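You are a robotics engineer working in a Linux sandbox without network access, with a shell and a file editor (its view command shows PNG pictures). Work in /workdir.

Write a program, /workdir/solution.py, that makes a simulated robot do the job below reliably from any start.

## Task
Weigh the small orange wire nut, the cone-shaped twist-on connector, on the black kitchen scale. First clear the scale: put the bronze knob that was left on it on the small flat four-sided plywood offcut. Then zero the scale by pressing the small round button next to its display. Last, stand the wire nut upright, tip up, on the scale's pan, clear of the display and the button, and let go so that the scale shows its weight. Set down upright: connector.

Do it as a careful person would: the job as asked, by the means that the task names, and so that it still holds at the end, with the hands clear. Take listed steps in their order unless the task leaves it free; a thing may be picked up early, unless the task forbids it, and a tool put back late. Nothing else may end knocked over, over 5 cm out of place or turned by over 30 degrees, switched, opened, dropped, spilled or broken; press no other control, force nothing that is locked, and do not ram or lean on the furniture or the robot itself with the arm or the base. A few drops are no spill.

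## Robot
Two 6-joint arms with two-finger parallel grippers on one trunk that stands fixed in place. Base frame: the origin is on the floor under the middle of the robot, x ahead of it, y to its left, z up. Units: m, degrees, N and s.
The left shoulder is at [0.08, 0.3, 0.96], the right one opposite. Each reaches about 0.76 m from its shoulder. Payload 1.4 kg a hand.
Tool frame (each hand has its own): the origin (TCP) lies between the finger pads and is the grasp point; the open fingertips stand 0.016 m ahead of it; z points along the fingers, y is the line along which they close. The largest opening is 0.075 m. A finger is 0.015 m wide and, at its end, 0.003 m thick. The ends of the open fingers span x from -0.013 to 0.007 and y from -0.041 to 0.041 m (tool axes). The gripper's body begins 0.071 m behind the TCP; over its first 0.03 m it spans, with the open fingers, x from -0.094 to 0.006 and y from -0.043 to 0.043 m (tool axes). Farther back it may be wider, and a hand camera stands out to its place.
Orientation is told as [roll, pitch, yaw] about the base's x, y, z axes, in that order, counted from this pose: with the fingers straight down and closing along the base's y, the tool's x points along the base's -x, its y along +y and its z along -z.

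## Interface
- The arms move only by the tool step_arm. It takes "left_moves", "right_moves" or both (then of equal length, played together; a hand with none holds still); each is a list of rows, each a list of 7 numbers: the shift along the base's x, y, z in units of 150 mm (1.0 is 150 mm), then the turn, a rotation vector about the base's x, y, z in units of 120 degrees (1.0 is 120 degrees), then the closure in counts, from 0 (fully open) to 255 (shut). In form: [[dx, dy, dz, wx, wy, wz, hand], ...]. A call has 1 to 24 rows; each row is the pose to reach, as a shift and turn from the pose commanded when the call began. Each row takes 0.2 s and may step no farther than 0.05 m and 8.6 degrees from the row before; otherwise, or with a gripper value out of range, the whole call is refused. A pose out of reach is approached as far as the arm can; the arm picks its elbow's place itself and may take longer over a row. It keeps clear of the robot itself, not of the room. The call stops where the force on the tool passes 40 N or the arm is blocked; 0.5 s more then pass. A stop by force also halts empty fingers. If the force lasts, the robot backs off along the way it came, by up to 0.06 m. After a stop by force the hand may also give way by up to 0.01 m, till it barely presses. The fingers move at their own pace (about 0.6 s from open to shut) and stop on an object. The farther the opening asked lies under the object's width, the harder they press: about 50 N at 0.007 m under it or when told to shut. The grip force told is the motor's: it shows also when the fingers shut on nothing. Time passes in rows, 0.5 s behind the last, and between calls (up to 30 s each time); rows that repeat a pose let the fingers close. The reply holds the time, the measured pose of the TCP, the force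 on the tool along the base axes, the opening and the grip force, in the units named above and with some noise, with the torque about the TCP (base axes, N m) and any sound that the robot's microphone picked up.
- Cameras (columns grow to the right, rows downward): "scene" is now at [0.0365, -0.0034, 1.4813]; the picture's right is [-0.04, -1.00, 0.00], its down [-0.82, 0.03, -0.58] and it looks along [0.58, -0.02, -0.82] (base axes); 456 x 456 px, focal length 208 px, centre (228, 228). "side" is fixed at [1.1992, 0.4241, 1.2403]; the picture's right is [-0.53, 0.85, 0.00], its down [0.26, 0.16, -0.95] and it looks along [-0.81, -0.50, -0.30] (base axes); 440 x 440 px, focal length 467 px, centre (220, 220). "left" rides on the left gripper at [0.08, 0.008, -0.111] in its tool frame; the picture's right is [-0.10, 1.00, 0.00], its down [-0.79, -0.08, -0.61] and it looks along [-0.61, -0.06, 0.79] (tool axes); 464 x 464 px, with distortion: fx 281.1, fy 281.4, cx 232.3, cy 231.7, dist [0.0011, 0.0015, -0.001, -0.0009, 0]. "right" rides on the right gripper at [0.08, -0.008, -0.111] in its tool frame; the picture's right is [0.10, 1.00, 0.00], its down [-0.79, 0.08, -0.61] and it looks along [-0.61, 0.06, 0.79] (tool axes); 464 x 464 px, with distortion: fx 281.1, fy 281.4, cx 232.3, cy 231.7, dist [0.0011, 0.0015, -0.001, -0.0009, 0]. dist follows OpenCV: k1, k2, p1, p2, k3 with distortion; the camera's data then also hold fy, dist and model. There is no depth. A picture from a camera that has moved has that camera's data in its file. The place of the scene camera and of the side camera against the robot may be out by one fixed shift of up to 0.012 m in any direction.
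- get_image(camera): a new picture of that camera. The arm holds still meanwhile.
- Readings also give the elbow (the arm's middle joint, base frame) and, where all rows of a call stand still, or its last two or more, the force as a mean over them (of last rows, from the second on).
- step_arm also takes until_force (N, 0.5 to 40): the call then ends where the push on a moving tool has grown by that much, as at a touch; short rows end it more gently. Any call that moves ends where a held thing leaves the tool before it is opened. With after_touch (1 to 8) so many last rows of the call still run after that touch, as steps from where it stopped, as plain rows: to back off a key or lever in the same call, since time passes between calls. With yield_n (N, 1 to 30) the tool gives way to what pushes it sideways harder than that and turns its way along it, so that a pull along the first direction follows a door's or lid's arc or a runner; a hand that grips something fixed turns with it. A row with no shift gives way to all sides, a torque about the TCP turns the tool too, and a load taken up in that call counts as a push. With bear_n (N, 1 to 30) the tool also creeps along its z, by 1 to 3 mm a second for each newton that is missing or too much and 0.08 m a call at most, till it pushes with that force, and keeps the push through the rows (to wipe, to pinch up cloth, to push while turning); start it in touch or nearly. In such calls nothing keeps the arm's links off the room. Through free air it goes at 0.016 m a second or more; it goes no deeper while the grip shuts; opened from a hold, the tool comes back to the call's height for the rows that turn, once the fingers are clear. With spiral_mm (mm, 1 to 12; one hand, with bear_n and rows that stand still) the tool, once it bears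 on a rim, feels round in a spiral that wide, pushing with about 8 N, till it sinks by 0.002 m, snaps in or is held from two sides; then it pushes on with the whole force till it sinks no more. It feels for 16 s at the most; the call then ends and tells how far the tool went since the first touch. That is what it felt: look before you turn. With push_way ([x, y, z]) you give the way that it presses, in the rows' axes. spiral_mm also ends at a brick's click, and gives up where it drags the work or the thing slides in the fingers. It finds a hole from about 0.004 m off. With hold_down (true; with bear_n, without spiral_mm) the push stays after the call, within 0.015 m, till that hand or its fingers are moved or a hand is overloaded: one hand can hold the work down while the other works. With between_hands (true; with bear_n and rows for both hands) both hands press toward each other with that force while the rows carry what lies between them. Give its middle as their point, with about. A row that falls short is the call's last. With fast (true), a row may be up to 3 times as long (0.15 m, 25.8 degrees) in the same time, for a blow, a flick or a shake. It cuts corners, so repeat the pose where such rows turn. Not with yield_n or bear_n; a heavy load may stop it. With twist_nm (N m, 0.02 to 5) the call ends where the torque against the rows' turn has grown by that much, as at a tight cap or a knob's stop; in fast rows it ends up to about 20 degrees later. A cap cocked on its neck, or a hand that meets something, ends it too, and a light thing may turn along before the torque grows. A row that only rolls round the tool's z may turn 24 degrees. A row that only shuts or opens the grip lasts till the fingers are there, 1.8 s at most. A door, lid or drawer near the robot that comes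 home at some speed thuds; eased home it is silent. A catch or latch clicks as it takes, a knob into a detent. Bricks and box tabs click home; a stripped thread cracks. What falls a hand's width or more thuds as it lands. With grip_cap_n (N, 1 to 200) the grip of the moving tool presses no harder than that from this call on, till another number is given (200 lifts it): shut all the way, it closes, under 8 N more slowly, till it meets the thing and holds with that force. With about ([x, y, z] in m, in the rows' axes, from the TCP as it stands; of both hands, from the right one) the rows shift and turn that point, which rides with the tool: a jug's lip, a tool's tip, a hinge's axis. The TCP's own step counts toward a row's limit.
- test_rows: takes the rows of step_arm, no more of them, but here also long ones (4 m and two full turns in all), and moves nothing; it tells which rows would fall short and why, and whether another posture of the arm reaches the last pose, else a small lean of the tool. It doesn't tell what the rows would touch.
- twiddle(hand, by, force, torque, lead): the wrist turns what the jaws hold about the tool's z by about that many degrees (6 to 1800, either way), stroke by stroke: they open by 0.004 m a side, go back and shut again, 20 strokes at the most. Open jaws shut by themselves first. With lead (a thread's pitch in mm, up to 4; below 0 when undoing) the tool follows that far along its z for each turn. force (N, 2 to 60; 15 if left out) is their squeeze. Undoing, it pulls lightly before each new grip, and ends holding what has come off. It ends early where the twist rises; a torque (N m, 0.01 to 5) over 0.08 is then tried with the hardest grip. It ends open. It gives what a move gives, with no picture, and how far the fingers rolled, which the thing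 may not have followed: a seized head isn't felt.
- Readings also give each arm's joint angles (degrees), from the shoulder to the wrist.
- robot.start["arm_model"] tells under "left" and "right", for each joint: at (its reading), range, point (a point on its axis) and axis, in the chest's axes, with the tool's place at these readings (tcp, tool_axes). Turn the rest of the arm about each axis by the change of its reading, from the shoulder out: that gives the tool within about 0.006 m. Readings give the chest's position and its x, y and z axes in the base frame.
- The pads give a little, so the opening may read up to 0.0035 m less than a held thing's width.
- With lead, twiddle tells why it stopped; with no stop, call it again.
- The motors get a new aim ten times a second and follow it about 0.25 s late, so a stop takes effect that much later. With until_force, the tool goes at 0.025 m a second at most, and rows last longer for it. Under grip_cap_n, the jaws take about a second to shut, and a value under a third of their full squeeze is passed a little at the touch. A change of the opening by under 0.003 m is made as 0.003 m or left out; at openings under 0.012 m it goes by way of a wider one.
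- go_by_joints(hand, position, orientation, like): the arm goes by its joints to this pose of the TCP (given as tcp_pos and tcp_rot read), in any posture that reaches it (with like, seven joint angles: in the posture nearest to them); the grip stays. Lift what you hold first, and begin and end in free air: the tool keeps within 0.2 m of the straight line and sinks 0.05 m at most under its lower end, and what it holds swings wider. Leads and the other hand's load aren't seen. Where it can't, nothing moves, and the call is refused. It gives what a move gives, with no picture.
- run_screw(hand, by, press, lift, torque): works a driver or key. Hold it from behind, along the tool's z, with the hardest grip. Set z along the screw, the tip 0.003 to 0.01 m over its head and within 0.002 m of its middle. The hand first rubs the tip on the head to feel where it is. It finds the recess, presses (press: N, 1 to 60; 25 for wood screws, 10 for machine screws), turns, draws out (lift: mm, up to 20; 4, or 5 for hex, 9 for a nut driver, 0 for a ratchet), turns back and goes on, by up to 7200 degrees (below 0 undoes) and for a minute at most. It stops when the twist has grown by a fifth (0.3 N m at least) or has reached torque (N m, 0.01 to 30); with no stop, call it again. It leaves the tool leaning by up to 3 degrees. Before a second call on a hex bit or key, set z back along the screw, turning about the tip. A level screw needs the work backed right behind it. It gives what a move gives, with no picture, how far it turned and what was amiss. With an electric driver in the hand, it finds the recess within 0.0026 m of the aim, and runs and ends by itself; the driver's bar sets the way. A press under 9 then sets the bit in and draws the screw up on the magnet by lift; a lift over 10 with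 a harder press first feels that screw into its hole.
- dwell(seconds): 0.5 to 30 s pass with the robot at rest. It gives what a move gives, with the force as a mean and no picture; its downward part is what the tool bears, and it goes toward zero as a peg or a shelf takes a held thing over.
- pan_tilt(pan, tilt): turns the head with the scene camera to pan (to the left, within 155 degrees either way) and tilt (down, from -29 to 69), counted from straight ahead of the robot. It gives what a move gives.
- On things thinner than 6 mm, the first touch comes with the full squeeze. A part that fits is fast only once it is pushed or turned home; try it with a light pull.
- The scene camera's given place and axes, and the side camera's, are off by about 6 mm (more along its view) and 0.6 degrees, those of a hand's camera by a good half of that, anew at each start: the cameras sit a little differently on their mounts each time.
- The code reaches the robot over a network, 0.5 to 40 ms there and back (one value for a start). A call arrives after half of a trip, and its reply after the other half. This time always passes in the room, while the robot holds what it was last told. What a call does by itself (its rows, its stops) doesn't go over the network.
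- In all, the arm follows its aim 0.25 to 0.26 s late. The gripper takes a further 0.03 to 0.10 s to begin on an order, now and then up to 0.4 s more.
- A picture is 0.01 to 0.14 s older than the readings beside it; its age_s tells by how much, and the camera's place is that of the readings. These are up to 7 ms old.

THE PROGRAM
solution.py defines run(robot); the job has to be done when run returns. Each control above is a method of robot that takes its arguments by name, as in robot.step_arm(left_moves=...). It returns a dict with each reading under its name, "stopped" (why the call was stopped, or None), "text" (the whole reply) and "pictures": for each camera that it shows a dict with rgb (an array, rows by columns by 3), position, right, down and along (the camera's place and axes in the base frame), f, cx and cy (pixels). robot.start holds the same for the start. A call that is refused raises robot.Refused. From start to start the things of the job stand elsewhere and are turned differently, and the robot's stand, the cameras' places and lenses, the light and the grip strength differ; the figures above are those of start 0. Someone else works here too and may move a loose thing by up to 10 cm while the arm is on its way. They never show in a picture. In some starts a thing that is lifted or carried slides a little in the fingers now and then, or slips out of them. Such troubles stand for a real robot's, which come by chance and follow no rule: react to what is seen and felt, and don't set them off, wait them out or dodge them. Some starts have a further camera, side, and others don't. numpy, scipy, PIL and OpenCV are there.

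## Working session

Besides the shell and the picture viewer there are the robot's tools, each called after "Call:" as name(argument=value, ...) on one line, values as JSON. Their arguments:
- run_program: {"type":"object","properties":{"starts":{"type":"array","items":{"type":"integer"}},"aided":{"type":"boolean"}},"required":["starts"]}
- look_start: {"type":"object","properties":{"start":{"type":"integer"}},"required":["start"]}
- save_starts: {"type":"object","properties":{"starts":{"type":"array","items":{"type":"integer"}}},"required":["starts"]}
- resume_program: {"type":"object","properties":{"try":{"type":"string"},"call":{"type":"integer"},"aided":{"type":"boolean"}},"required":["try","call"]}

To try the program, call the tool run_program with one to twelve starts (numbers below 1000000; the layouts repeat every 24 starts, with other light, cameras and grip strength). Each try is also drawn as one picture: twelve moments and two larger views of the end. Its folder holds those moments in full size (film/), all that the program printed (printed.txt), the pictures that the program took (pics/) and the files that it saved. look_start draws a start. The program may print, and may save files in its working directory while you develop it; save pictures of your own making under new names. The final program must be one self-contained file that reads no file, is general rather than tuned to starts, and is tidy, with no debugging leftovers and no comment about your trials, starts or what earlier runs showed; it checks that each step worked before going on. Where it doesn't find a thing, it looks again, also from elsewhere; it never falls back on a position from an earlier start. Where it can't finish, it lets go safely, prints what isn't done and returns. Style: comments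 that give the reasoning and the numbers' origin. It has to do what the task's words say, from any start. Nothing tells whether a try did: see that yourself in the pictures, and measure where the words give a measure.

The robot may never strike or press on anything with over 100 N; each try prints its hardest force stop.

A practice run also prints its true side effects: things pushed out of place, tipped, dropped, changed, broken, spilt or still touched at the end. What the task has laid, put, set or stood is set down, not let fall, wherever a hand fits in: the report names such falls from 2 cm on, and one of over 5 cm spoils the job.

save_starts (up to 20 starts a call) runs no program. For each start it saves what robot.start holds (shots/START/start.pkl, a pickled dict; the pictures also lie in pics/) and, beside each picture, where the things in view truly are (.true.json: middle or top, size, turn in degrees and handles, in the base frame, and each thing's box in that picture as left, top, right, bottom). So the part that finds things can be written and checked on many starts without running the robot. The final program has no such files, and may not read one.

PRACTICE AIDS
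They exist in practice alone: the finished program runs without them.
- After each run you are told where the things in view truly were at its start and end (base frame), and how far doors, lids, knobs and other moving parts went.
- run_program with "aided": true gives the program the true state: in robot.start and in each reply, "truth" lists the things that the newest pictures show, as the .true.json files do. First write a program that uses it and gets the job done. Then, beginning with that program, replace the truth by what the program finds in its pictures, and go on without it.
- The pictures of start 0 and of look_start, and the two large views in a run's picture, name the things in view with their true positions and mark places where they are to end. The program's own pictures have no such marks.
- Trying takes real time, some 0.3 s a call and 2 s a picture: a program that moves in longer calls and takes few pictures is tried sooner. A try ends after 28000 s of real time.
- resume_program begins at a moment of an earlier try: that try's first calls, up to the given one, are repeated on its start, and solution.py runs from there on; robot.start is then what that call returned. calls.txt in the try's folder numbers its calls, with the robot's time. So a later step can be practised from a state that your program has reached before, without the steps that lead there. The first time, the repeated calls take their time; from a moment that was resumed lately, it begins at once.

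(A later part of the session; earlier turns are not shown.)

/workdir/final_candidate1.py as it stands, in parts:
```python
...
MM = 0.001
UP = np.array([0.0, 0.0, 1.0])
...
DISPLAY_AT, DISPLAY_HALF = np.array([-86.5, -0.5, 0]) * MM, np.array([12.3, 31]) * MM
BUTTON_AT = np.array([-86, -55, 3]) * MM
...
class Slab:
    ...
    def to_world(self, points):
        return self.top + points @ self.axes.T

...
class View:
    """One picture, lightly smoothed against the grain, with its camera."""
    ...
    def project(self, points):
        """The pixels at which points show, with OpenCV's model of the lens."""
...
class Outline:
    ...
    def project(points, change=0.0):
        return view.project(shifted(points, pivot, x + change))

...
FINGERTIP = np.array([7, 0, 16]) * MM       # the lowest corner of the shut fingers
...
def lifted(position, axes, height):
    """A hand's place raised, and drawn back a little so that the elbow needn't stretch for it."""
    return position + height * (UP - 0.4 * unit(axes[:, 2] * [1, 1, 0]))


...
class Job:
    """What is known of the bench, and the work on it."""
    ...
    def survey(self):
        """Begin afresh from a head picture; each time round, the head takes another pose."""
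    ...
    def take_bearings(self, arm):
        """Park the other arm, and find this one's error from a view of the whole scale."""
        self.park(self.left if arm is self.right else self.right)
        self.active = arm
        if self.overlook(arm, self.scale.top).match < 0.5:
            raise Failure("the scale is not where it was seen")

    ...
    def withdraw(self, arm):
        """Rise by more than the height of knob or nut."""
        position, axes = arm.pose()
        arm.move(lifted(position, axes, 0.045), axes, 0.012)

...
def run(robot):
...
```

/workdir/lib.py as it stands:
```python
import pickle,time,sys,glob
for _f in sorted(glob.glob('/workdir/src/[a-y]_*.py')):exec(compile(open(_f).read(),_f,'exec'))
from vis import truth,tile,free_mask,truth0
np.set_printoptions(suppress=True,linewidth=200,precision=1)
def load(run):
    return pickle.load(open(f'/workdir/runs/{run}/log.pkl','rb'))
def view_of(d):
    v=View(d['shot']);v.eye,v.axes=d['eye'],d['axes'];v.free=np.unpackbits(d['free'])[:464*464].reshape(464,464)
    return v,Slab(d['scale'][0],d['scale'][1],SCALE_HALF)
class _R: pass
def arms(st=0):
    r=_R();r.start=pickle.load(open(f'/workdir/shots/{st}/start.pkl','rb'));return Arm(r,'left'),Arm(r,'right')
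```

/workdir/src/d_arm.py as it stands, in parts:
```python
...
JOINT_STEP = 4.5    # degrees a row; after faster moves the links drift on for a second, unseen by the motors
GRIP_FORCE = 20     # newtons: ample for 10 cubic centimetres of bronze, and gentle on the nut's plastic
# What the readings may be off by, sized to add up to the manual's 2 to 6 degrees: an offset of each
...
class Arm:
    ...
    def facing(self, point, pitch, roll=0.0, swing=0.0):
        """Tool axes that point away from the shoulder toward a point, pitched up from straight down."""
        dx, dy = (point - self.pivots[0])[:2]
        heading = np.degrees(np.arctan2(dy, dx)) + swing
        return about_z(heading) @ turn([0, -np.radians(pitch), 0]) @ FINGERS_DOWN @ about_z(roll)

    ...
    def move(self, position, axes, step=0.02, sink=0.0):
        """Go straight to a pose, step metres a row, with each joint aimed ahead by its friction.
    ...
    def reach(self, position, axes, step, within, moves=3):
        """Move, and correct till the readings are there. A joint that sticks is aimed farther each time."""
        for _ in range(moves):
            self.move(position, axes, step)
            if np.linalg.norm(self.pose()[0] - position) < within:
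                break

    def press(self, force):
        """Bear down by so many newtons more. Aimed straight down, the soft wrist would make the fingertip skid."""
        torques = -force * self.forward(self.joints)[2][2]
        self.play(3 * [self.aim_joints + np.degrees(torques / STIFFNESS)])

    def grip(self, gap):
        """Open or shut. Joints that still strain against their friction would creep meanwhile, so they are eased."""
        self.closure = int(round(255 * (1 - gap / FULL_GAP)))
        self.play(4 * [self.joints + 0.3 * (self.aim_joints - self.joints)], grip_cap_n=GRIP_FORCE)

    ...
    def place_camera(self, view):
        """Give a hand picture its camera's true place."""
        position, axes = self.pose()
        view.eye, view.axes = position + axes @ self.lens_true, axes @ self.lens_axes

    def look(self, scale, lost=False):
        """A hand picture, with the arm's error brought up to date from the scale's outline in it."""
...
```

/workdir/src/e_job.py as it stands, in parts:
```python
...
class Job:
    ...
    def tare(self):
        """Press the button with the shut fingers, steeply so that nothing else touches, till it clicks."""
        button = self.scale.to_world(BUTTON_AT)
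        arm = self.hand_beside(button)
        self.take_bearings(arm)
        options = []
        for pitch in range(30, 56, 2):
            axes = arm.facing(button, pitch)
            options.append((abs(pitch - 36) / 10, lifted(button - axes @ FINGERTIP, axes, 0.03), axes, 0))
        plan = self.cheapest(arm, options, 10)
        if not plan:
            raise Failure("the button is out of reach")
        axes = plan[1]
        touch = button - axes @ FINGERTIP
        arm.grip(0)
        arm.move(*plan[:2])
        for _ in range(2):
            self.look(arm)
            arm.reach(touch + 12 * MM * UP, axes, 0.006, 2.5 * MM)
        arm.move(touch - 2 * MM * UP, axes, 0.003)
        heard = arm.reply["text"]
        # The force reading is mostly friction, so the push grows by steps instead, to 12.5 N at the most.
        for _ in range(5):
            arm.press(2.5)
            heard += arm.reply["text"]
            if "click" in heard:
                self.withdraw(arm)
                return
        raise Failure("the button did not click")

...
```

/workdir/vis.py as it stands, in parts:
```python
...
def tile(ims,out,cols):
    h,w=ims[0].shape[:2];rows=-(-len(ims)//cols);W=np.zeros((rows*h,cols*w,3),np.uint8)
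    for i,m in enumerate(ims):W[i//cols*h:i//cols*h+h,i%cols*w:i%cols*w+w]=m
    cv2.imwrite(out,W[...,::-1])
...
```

View /workdir/runs/022_start1005/film.png

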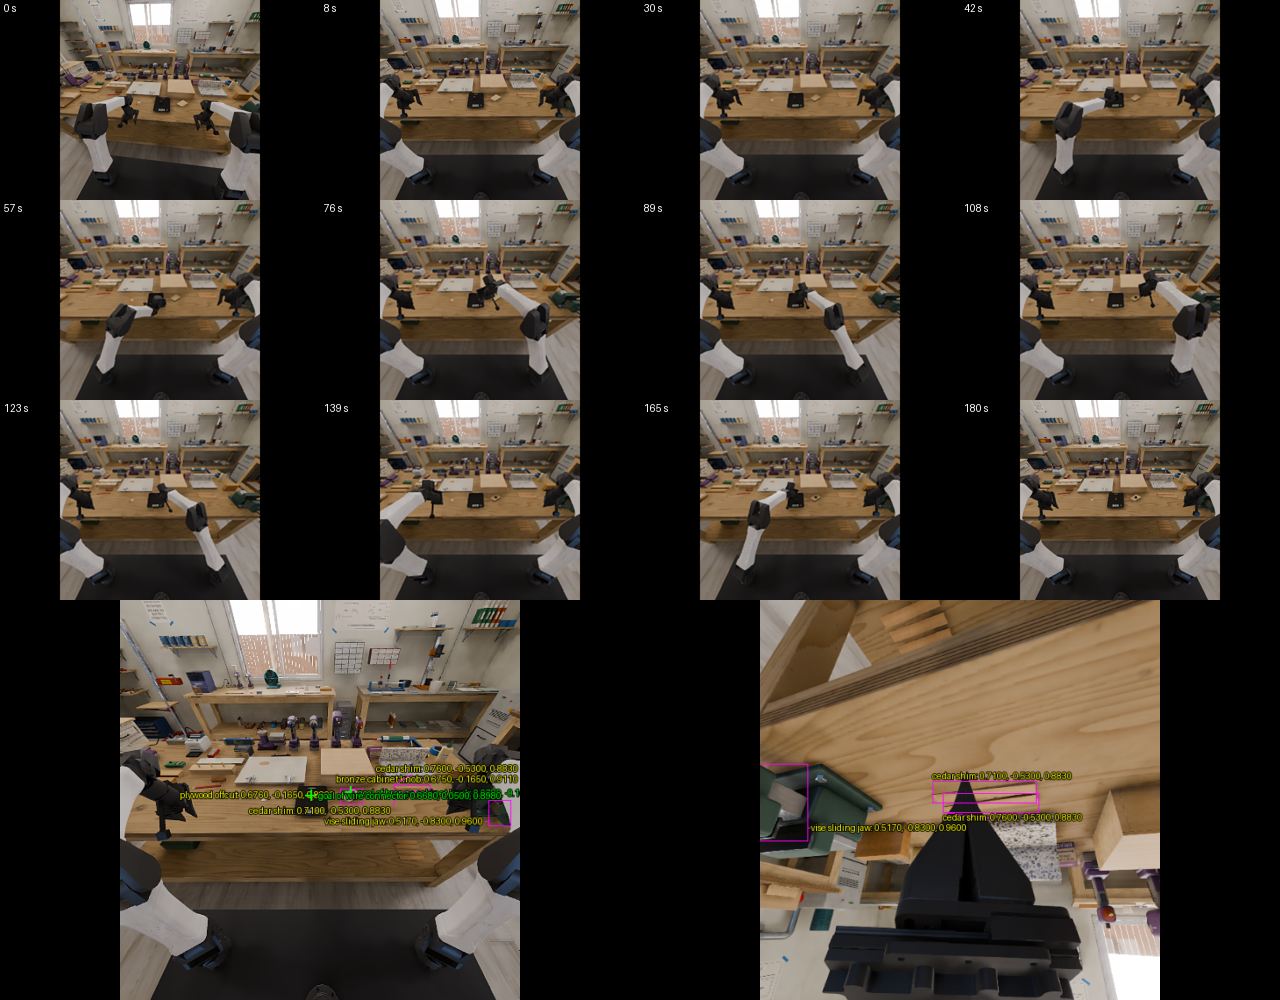

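```bash
cd /workdir && cat > t45.py <<'E'
from lib import *
import json
# the display in each hand picture that shows it, for the given tries
def crops(run):
    out=[]
    for f in sorted(glob.glob(f'runs/{run}/pics/*_[lr]*.png')):
        n=f.split('/')[-1][:-4]
        if n.startswith('000'):continue
        im=cv2.imread(f)[...,::-1].astype(np.float32);g=cv2.GaussianBlur(im,(0,0),1)
        lum=g.mean(2);grn=g[...,1]-(g[...,0]+g[...,2])/2
        m=((g[...,1]>g[...,0]*.99)&(g[...,1]>g[...,2]*1.02)&(lum>90)).astype(np.uint8)
        m=cv2.morphologyEx(m,cv2.MORPH_CLOSE,np.ones((7,7),np.uint8));m=cv2.morphologyEx(m,cv2.MORPH_OPEN,np.ones((7,7),np.uint8))
        k,lab,st,c=cv2.connectedComponentsWithStats(m);best=None
        for i in range(1,k):
            if not 900<st[i,4]<15000:continue
            ring=cv2.dilate((lab==i).astype(np.uint8),np.ones((13,13),np.uint8))-cv2.dilate((lab==i).astype(np.uint8),np.ones((5,5),np.uint8))
            d=np.median(lum[ring>0])/np.median(lum[lab==i])
            if d<.6 and(best is None or st[i,4]>st[best,4]):best=i
        if best is None:continue
        s=130/max(st[best,2],st[best,3]*1.6);M=np.array([[-s,0,80+s*c[best,0]],[0,-s,50+s*c[best,1]]])
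        o=cv2.warpAffine(im.astype(np.uint8),M,(160,100),flags=cv2.INTER_CUBIC);cv2.putText(o,run.split('start')[1]+' '+n[:5],(2,12),0,.45,(255,255,0));out.append(o)
    return out
ims=[]
for r in sys.argv[1:]:
    c=crops(r);ims+=c+[np.zeros((100,160,3),np.uint8)]*(-len(c)%8)
tile(ims,'v/m.png',8)
E
python t45.py 022_start1005 022_start1000 022_start1002 022_start1003
```

```text
(no output)
```

View /workdir/v/m.png

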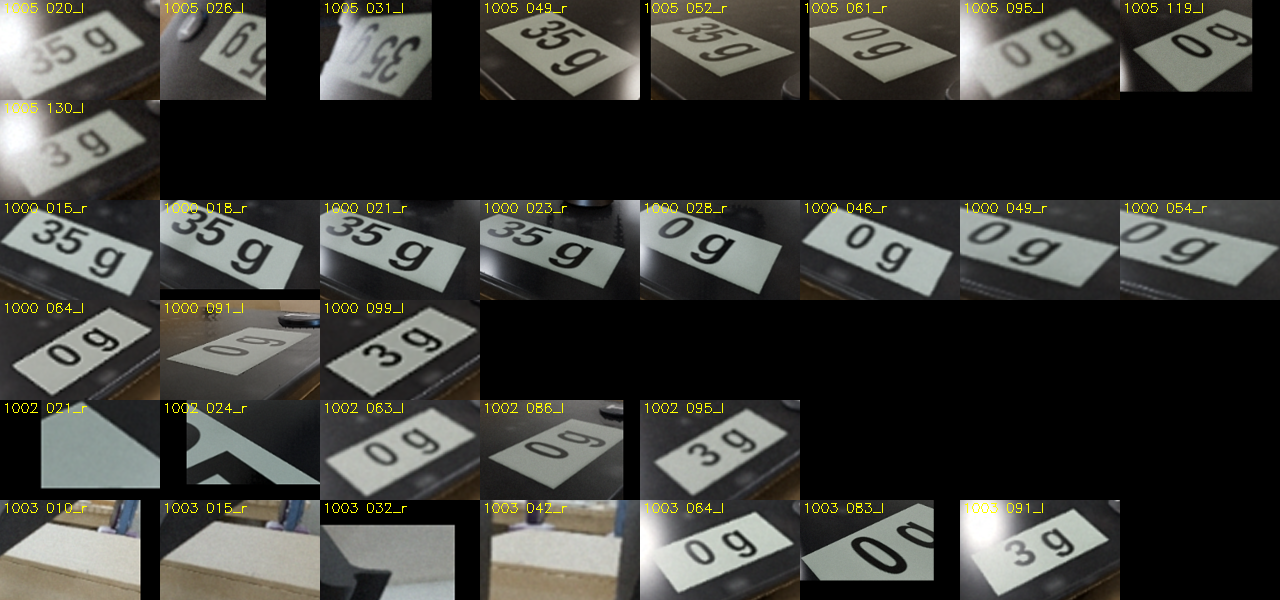

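```bash
cd /workdir && cat > solution.py <<'E'
def run(robot):
    t = robot.start["text"]
    print([l for l in t.split("\n") if "right_t" in l or "right_c" in l or "heard" in l or "stop" in l or l.startswith("t:")])
    r = robot.get_image(camera="right")
    print([x for x in r.get("truth") or [] if "button" in x["name"]])
E
```

```text
(no output)
```

Call:
resume_program(try="022_start1005", call=70, aided=true)

```text
start 1005: the program ran to its end; ended at 123 s after 1 calls; force stops 0; side effects: scale tare is still touched; picture: runs/023_start1005/film.png
truly, at the start (base frame, m): bronze cabinet knob middle [0.665, 0.064, 0.911], turned 134.0 degrees; plywood offcut middle [0.676, -0.165, 0.889], turned 136.0 degrees; kitchen scale tare button middle [0.564, -0.005, 0.899], slid to -0.0 (shut 0.0, open 0.002); wire connector middle [0.625, 0.325, 0.892], turned 30.0 degrees; kitchen scale pan top [0.668, 0.05, 0.898], turned -90.0 degrees; shelf support clip middle [0.66, 0.31, 0.886], turned 90.0 degrees; kitchen scale middle [0.65, 0.05, 0.889], turned -90.0 degrees; cedar shim middle [0.71, -0.53, 0.883], turned 88.0 degrees; cedar shim middle [0.76, -0.53, 0.883], turned 93.0 degrees; second hinge screw middle [0.83, 0.214, 0.912], slid to 0.0 (shut 0.0, open 0.014)
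truly, at the end (base frame, m): bronze cabinet knob middle [0.675, -0.165, 0.911], turned 120.0 degrees; plywood offcut middle [0.676, -0.165, 0.889], turned 136.0 degrees; kitchen scale tare button middle [0.564, -0.005, 0.899], slid to -0.0 (shut 0.0, open 0.002); wire connector middle [0.625, 0.325, 0.892], turned 30.0 degrees; kitchen scale pan top [0.668, 0.05, 0.898], turned -90.0 degrees; kitchen scale middle [0.65, 0.05, 0.889], turned -90.0 degrees; first hinge screw middle [0.83, 0.166, 0.912], slid to 0.0 (shut 0.0, open 0.014); shelf support clip middle [0.66, 0.31, 0.886], turned 90.0 degrees; second hinge screw middle [0.83, 0.214, 0.912], slid to 0.0 (shut 0.0, open 0.014); upturned drawer box middle [0.92, -0.15, 0.925], turned 90.0 degrees; flat marking pencil middle [0.77, 0.682, 0.883], turned 98.0 degrees
truly, parts that move: kitchen scale tare button slides from 0 (shut) to 2 (open) mm: -0 at the start, -0 to -0 on the way, -0 at the end; second hinge screw slides from 0 (shut) to 14 (open) mm: 0 at the start, 0 to 0 on the way, 0 at the end; vise crank handle turns from 0 (shut) to 2880 (open) degrees: 0 at the start, 0 to 0 on the way, 0 at the end; first hinge screw slides from 0 (shut) to 14 (open) mm: 0 at the start, 0 to 0 on the way, 0 at the end
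['t: 122.6', 'right_tcp_pos: [0.5641, -0.0055, 0.9195]', 'right_tcp_rot: [4.8, -35.8, 23.8]', 'right_contact_force: [6.8, 3.0, 2.3]', 'right_torque: [-0.05, 0.05, -0.04]']
[{'name': 'kitchen scale tare button', 'centre': [0.564, -0.005, 0.899], 'handles': [[0.564, -0.005, 0.901]], 'moves': 'slides', 'axis': [0.0, 0.0, -1.0], 'now': -0.0, 'shut_open': [0.0, 0.002]}]
```

Call:
resume_program(try="022_start1005", call=71, aided=true)

```text
start 1005: the program ran to its end; ended at 124 s after 1 calls; force stops 0; side effects: scale tare is still touched; picture: runs/024_start1005/film.png
truly, at the start (base frame, m): bronze cabinet knob middle [0.665, 0.064, 0.911], turned 134.0 degrees; plywood offcut middle [0.676, -0.165, 0.889], turned 136.0 degrees; kitchen scale tare button middle [0.564, -0.005, 0.899], slid to -0.0 (shut 0.0, open 0.002); wire connector middle [0.625, 0.325, 0.892], turned 30.0 degrees; kitchen scale pan top [0.668, 0.05, 0.898], turned -90.0 degrees; shelf support clip middle [0.66, 0.31, 0.886], turned 90.0 degrees; kitchen scale middle [0.65, 0.05, 0.889], turned -90.0 degrees; cedar shim middle [0.71, -0.53, 0.883], turned 88.0 degrees; cedar shim middle [0.76, -0.53, 0.883], turned 93.0 degrees; second hinge screw middle [0.83, 0.214, 0.912], slid to 0.0 (shut 0.0, open 0.014)
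truly, at the end (base frame, m): bronze cabinet knob middle [0.675, -0.165, 0.911], turned 120.0 degrees; plywood offcut middle [0.676, -0.165, 0.889], turned 136.0 degrees; kitchen scale tare button middle [0.564, -0.005, 0.899], slid to 0.0001 (shut 0.0, open 0.002); wire connector middle [0.625, 0.325, 0.892], turned 30.0 degrees; kitchen scale pan top [0.668, 0.05, 0.898], turned -90.0 degrees; kitchen scale middle [0.65, 0.05, 0.889], turned -90.0 degrees; first hinge screw middle [0.83, 0.166, 0.912], slid to 0.0 (shut 0.0, open 0.014); shelf support clip middle [0.66, 0.31, 0.886], turned 90.0 degrees; second hinge screw middle [0.83, 0.214, 0.912], slid to 0.0 (shut 0.0, open 0.014); upturned drawer box middle [0.92, -0.15, 0.925], turned 90.0 degrees; flat marking pencil middle [0.77, 0.682, 0.883], turned 98.0 degrees
truly, parts that move: kitchen scale tare button slides from 0 (shut) to 2 (open) mm: -0 at the start, -0 to 0.1 on the way, 0.1 at the end; second hinge screw slides from 0 (shut) to 14 (open) mm: 0 at the start, 0 to 0 on the way, 0 at the end; first hinge screw slides from 0 (shut) to 14 (open) mm: 0 at the start, 0 to 0 on the way, 0 at the end
['t: 123.7', 'right_tcp_pos: [0.5624, -0.0068, 0.9183]', 'right_tcp_rot: [4.9, -35.6, 23.8]', 'right_contact_force: [-6.0, -4.3, -0.3]', 'right_torque: [0.07, -0.08, 0.0]', 'heard: click']
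[{'name': 'kitchen scale tare button', 'centre': [0.564, -0.005, 0.899], 'handles': [[0.564, -0.005, 0.9]], 'moves': 'slides', 'axis': [0.0, 0.0, -1.0], 'now': 0.0001, 'shut_open': [0.0, 0.002]}]
```

```bash
cd /workdir && cat > exp7.py <<'E'

def run(robot):
    job = Job(robot); job.survey(); self = job
    button = self.scale.to_world(BUTTON_AT); arm = self.right
    self.take_bearings(arm)
    axes = arm.facing(button, 36); touch = button - axes @ FINGERTIP
    arm.grip(0); arm.move(lifted(touch, axes, 0.03), axes)
    for _ in range(2):
        self.look(arm); arm.reach(touch + 12 * MM * UP, axes, 0.006, 2.5 * MM)
    arm.move(touch + 1 * MM * UP, axes, 0.003)
    ims = []
    for i in range(14):
        click = "click" in arm.reply["text"]
        r = robot.get_image(camera="right")
        now = [x["now"] for x in r["truth"] if "button" in x["name"]]
        print(i, now, "click" if click else "", arm.reply["right_tcp_pos"], end=" | ")
        v = View(r["pictures"]["right"]); arm.place_camera(v); u = v.project(self.scale.to_world(DISPLAY_AT))
        o = cv2.warpAffine(r["pictures"]["right"]["rgb"], np.array([[-.8, 0, 80 + .8 * u[0]], [0, -.8, 50 + .8 * u[1]]]), (160, 100))
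        cv2.putText(o, "%d %s %s" % (i, now, "click" * click), (2, 12), 0, .42, (255, 255, 0)); ims.append(o)
        arm.press(0.6)
    cv2.imwrite("steps.png", np.vstack([np.hstack(ims[:7]), np.hstack(ims[7:])])[..., ::-1])
    self.withdraw(arm)
E
cat src/[a-y]_*.py exp7.py > solution.py && python -m py_compile solution.py
```

```text
(no output)
```

Call:
run_program(starts=[0,1005], aided=true)

```text
start 0: the program ran to its end; ended at 43 s after 44 calls; force stops 0; side effects: none; picture: runs/025_start0/film.png
truly, at the start (base frame, m): bronze cabinet knob middle [0.658, 0.044, 0.911], turned 164.0 degrees; plywood offcut middle [0.658, -0.272, 0.889], turned 1.0 degrees; kitchen scale tare button middle [0.564, -0.055, 0.899], slid to -0.0 (shut 0.0, open 0.002); wire connector middle [0.701, 0.257, 0.892], turned 124.0 degrees; kitchen scale pan top [0.668, 0.0, 0.898], turned -90.0 degrees; shelf support clip middle [0.66, 0.26, 0.886], turned 90.0 degrees; kitchen scale middle [0.65, 0.0, 0.889], turned -90.0 degrees; cedar shim middle [0.71, -0.58, 0.883], turned 88.0 degrees; third hinge screw middle [0.83, 0.356, 0.912], slid to 0.0 (shut 0.0, open 0.014); cedar shim middle [0.76, -0.58, 0.883], turned 93.0 degrees
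truly, at the end (base frame, m): bronze cabinet knob middle [0.658, 0.044, 0.911], turned 164.0 degrees; plywood offcut middle [0.658, -0.272, 0.889], turned 1.0 degrees; kitchen scale tare button middle [0.564, -0.055, 0.899], slid to -0.0 (shut 0.0, open 0.002); wire connector middle [0.701, 0.257, 0.892], turned 124.0 degrees; kitchen scale pan top [0.668, 0.0, 0.898], turned -90.0 degrees; kitchen scale middle [0.65, 0.0, 0.889], turned -90.0 degrees; first hinge screw middle [0.83, 0.116, 0.912], slid to 0.0 (shut 0.0, open 0.014); shelf support clip middle [0.66, 0.26, 0.886], turned 90.0 degrees; second hinge screw middle [0.83, 0.164, 0.912], slid to 0.0 (shut 0.0, open 0.014); upturned drawer box middle [0.92, -0.2, 0.925], turned 90.0 degrees; flat marking pencil middle [0.77, 0.632, 0.883], turned 98.0 degrees; third hinge screw middle [0.83, 0.356, 0.912], slid to 0.0 (shut 0.0, open 0.014); marking awl middle [0.824, 0.61, 0.894], turned 94.0 degrees
truly, parts that move: kitchen scale tare button slides from 0 (shut) to 2 (open) mm: -0 at the start, -0 to 2 on the way, -0 at the end; third hinge screw slides from 0 (shut) to 14 (open) mm: 0 at the start, 0 to 0 on the way, 0 at the end; vise crank handle turns from 0 (shut) to 2880 (open) degrees: 0 at the start, 0 to 0 on the way, 0 at the end; first hinge screw slides from 0 (shut) to 14 (open) mm: 0 at the start, 0 to 0 on the way, 0 at the end; second hinge screw slides from 0 (shut) to 14 (open) mm: 0 at the start, 0 to 0 on the way, 0 at the end
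0 [0.0007] click [0.5683, -0.0525, 0.9171] | 1 [0.0]  [0.5682, -0.0527, 0.9176] | 2 [-0.0]  [0.5678, -0.053, 0.9175] | 3 [0.0011] click [0.5679, -0.053, 0.9161] | 4 [0.0016]  [0.568, -0.0532, 0.9154] | 5 [0.0011]  [0.5679, -0.0532, 0.9157] | 6 [0.001]  [0.5679, -0.0535, 0.9156] | 7 [0.0019]  [0.5673, -0.0532, 0.9148] | 8 [0.0013]  [0.5671, -0.053, 0.9151] | 9 [0.002]  [0.5673, -0.0539, 0.9143] | 10 [0.002]  [0.567, -0.0535, 0.9142] | 11 [0.002]  [0.5671, -0.0539, 0.9141] | 12 [0.002]  [0.5667, -0.053, 0.9136] | 13 [0.002]  [0.5667, -0.0532, 0.9134] |

start 1005: the program ran to its end; ended at 43 s after 44 calls; force stops 0; side effects: none; picture: runs/025_start1005/film.png
truly, at the start (base frame, m): bronze cabinet knob middle [0.665, 0.064, 0.911], turned 134.0 degrees; plywood offcut middle [0.676, -0.165, 0.889], turned 136.0 degrees; kitchen scale tare button middle [0.564, -0.005, 0.899], slid to -0.0 (shut 0.0, open 0.002); wire connector middle [0.625, 0.325, 0.892], turned 30.0 degrees; kitchen scale pan top [0.668, 0.05, 0.898], turned -90.0 degrees; shelf support clip middle [0.66, 0.31, 0.886], turned 90.0 degrees; kitchen scale middle [0.65, 0.05, 0.889], turned -90.0 degrees; cedar shim middle [0.71, -0.53, 0.883], turned 88.0 degrees; cedar shim middle [0.76, -0.53, 0.883], turned 93.0 degrees; second hinge screw middle [0.83, 0.214, 0.912], slid to 0.0 (shut 0.0, open 0.014)
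truly, at the end (base frame, m): bronze cabinet knob middle [0.665, 0.064, 0.911], turned 134.0 degrees; plywood offcut middle [0.676, -0.165, 0.889], turned 136.0 degrees; kitchen scale tare button middle [0.564, -0.005, 0.899], slid to -0.0 (shut 0.0, open 0.002); wire connector middle [0.625, 0.325, 0.892], turned 30.0 degrees; kitchen scale pan top [0.668, 0.05, 0.898], turned -90.0 degrees; kitchen scale middle [0.65, 0.05, 0.889], turned -90.0 degrees; shelf support clip middle [0.66, 0.31, 0.886], turned 90.0 degrees; first hinge screw middle [0.83, 0.166, 0.912], slid to 0.0 (shut 0.0, open 0.014); second hinge screw middle [0.83, 0.214, 0.912], slid to 0.0 (shut 0.0, open 0.014); upturned drawer box middle [0.92, -0.15, 0.925], turned 90.0 degrees; flat marking pencil middle [0.77, 0.682, 0.883], turned 98.0 degrees; third hinge screw middle [0.83, 0.406, 0.912], slid to 0.0 (shut 0.0, open 0.014)
truly, parts that move: kitchen scale tare button slides from 0 (shut) to 2 (open) mm: -0 at the start, -0 to 2 on the way, -0 at the end; second hinge screw slides from 0 (shut) to 14 (open) mm: 0 at the start, 0 to 0 on the way, 0 at the end; vise crank handle turns from 0 (shut) to 2880 (open) degrees: 0 at the start, 0 to 0 on the way, 0 at the end; vise sliding jaw slides from 0 (shut) to 48 (open) mm: 0 at the start, 0 to 0 on the way, 0 at the end; first hinge screw slides from 0 (shut) to 14 (open) mm: 0 at the start, 0 to 0 on the way, 0 at the end; third hinge screw slides from 0 (shut) to 14 (open) mm: 0 at the start, 0 to 0 on the way, 0 at the end
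0 [0.0]  [0.565, -0.0051, 0.9194] | 1 [-0.0]  [0.5649, -0.0054, 0.9191] | 2 [-0.0]  [0.5648, -0.0053, 0.9189] | 3 [0.0003]  [0.5645, -0.0057, 0.9186] | 4 [0.0005]  [0.5644, -0.0057, 0.9181] | 5 [0.0015] click [0.5647, -0.0058, 0.9171] | 6 [0.0003]  [0.5645, -0.006, 0.918] | 7 [0.0006]  [0.5644, -0.0059, 0.9176] | 8 [0.0007]  [0.564, -0.0061, 0.9172] | 9 [0.002]  [0.5642, -0.0061, 0.9159] | 10 [0.0014]  [0.5641, -0.0061, 0.9161] | 11 [0.002]  [0.564, -0.0059, 0.9154] | 12 [0.002]  [0.5639, -0.0058, 0.9151] | 13 [0.002]  [0.564, -0.0059, 0.9149] |
```

```bash
cd /workdir && cp final_candidate1.py solution.py && python -c "
import cv2,numpy as np
cv2.imwrite('v/m.png',np.vstack([cv2.imread('runs/025_start%d/steps.png'%s) for s in(0,1005)]))"
```

```text
(no output)
```

View /workdir/v/m.png

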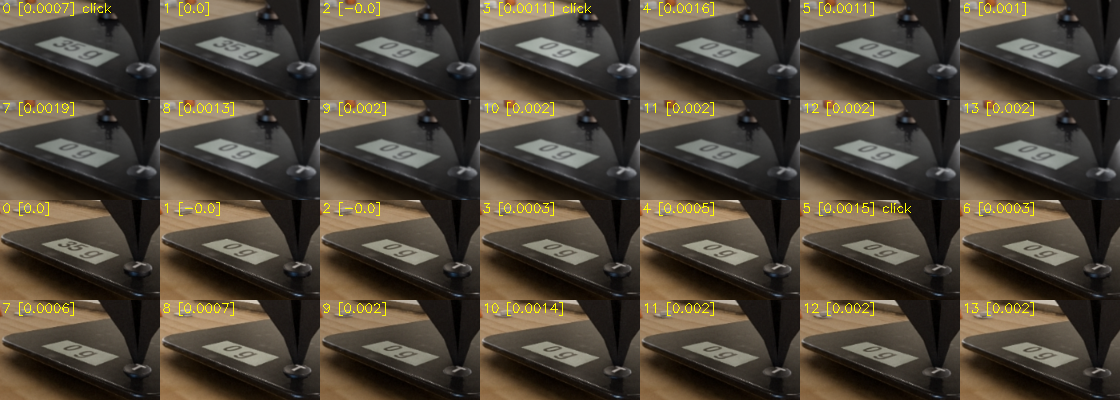

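```bash
cd /workdir && python - <<'E'
def sub(path, pairs):
    s=open(path).read()
    for a,b in pairs:
        assert s.count(a)==1,(path,a,s.count(a))
        s=s.replace(a,b)
    open(path,'w').write(s)
sub('src/e_job.py',[
('''so the push grows by steps instead, to 12.5 N at the most.''','''so the push grows by steps instead, to 15 N at the most.'''),
('''            if "click" in heard:
                self.withdraw(arm)
''','''            if "click" in heard:
                arm.press(2.5)      # the click comes part way down; this takes the button right home
                self.withdraw(arm)
'''),
])
sub('src/d_arm.py',[
('''# newtons: ample for 10 cubic centimetres of bronze, and gentle on the nut's plastic''','''# newtons: ample for the knob, which the scale shows as 35 g, and gentle on the nut's plastic'''),
])
E
cat src/[a-y]_*.py > solution.py && python -m py_compile solution.py && awk 'length>120' solution.py | wc -l && md5sum solution.py && cp solution.py final_candidate2.py
```

```text
0
ff525d89e75f9225da826fcab17855c2  solution.py
```

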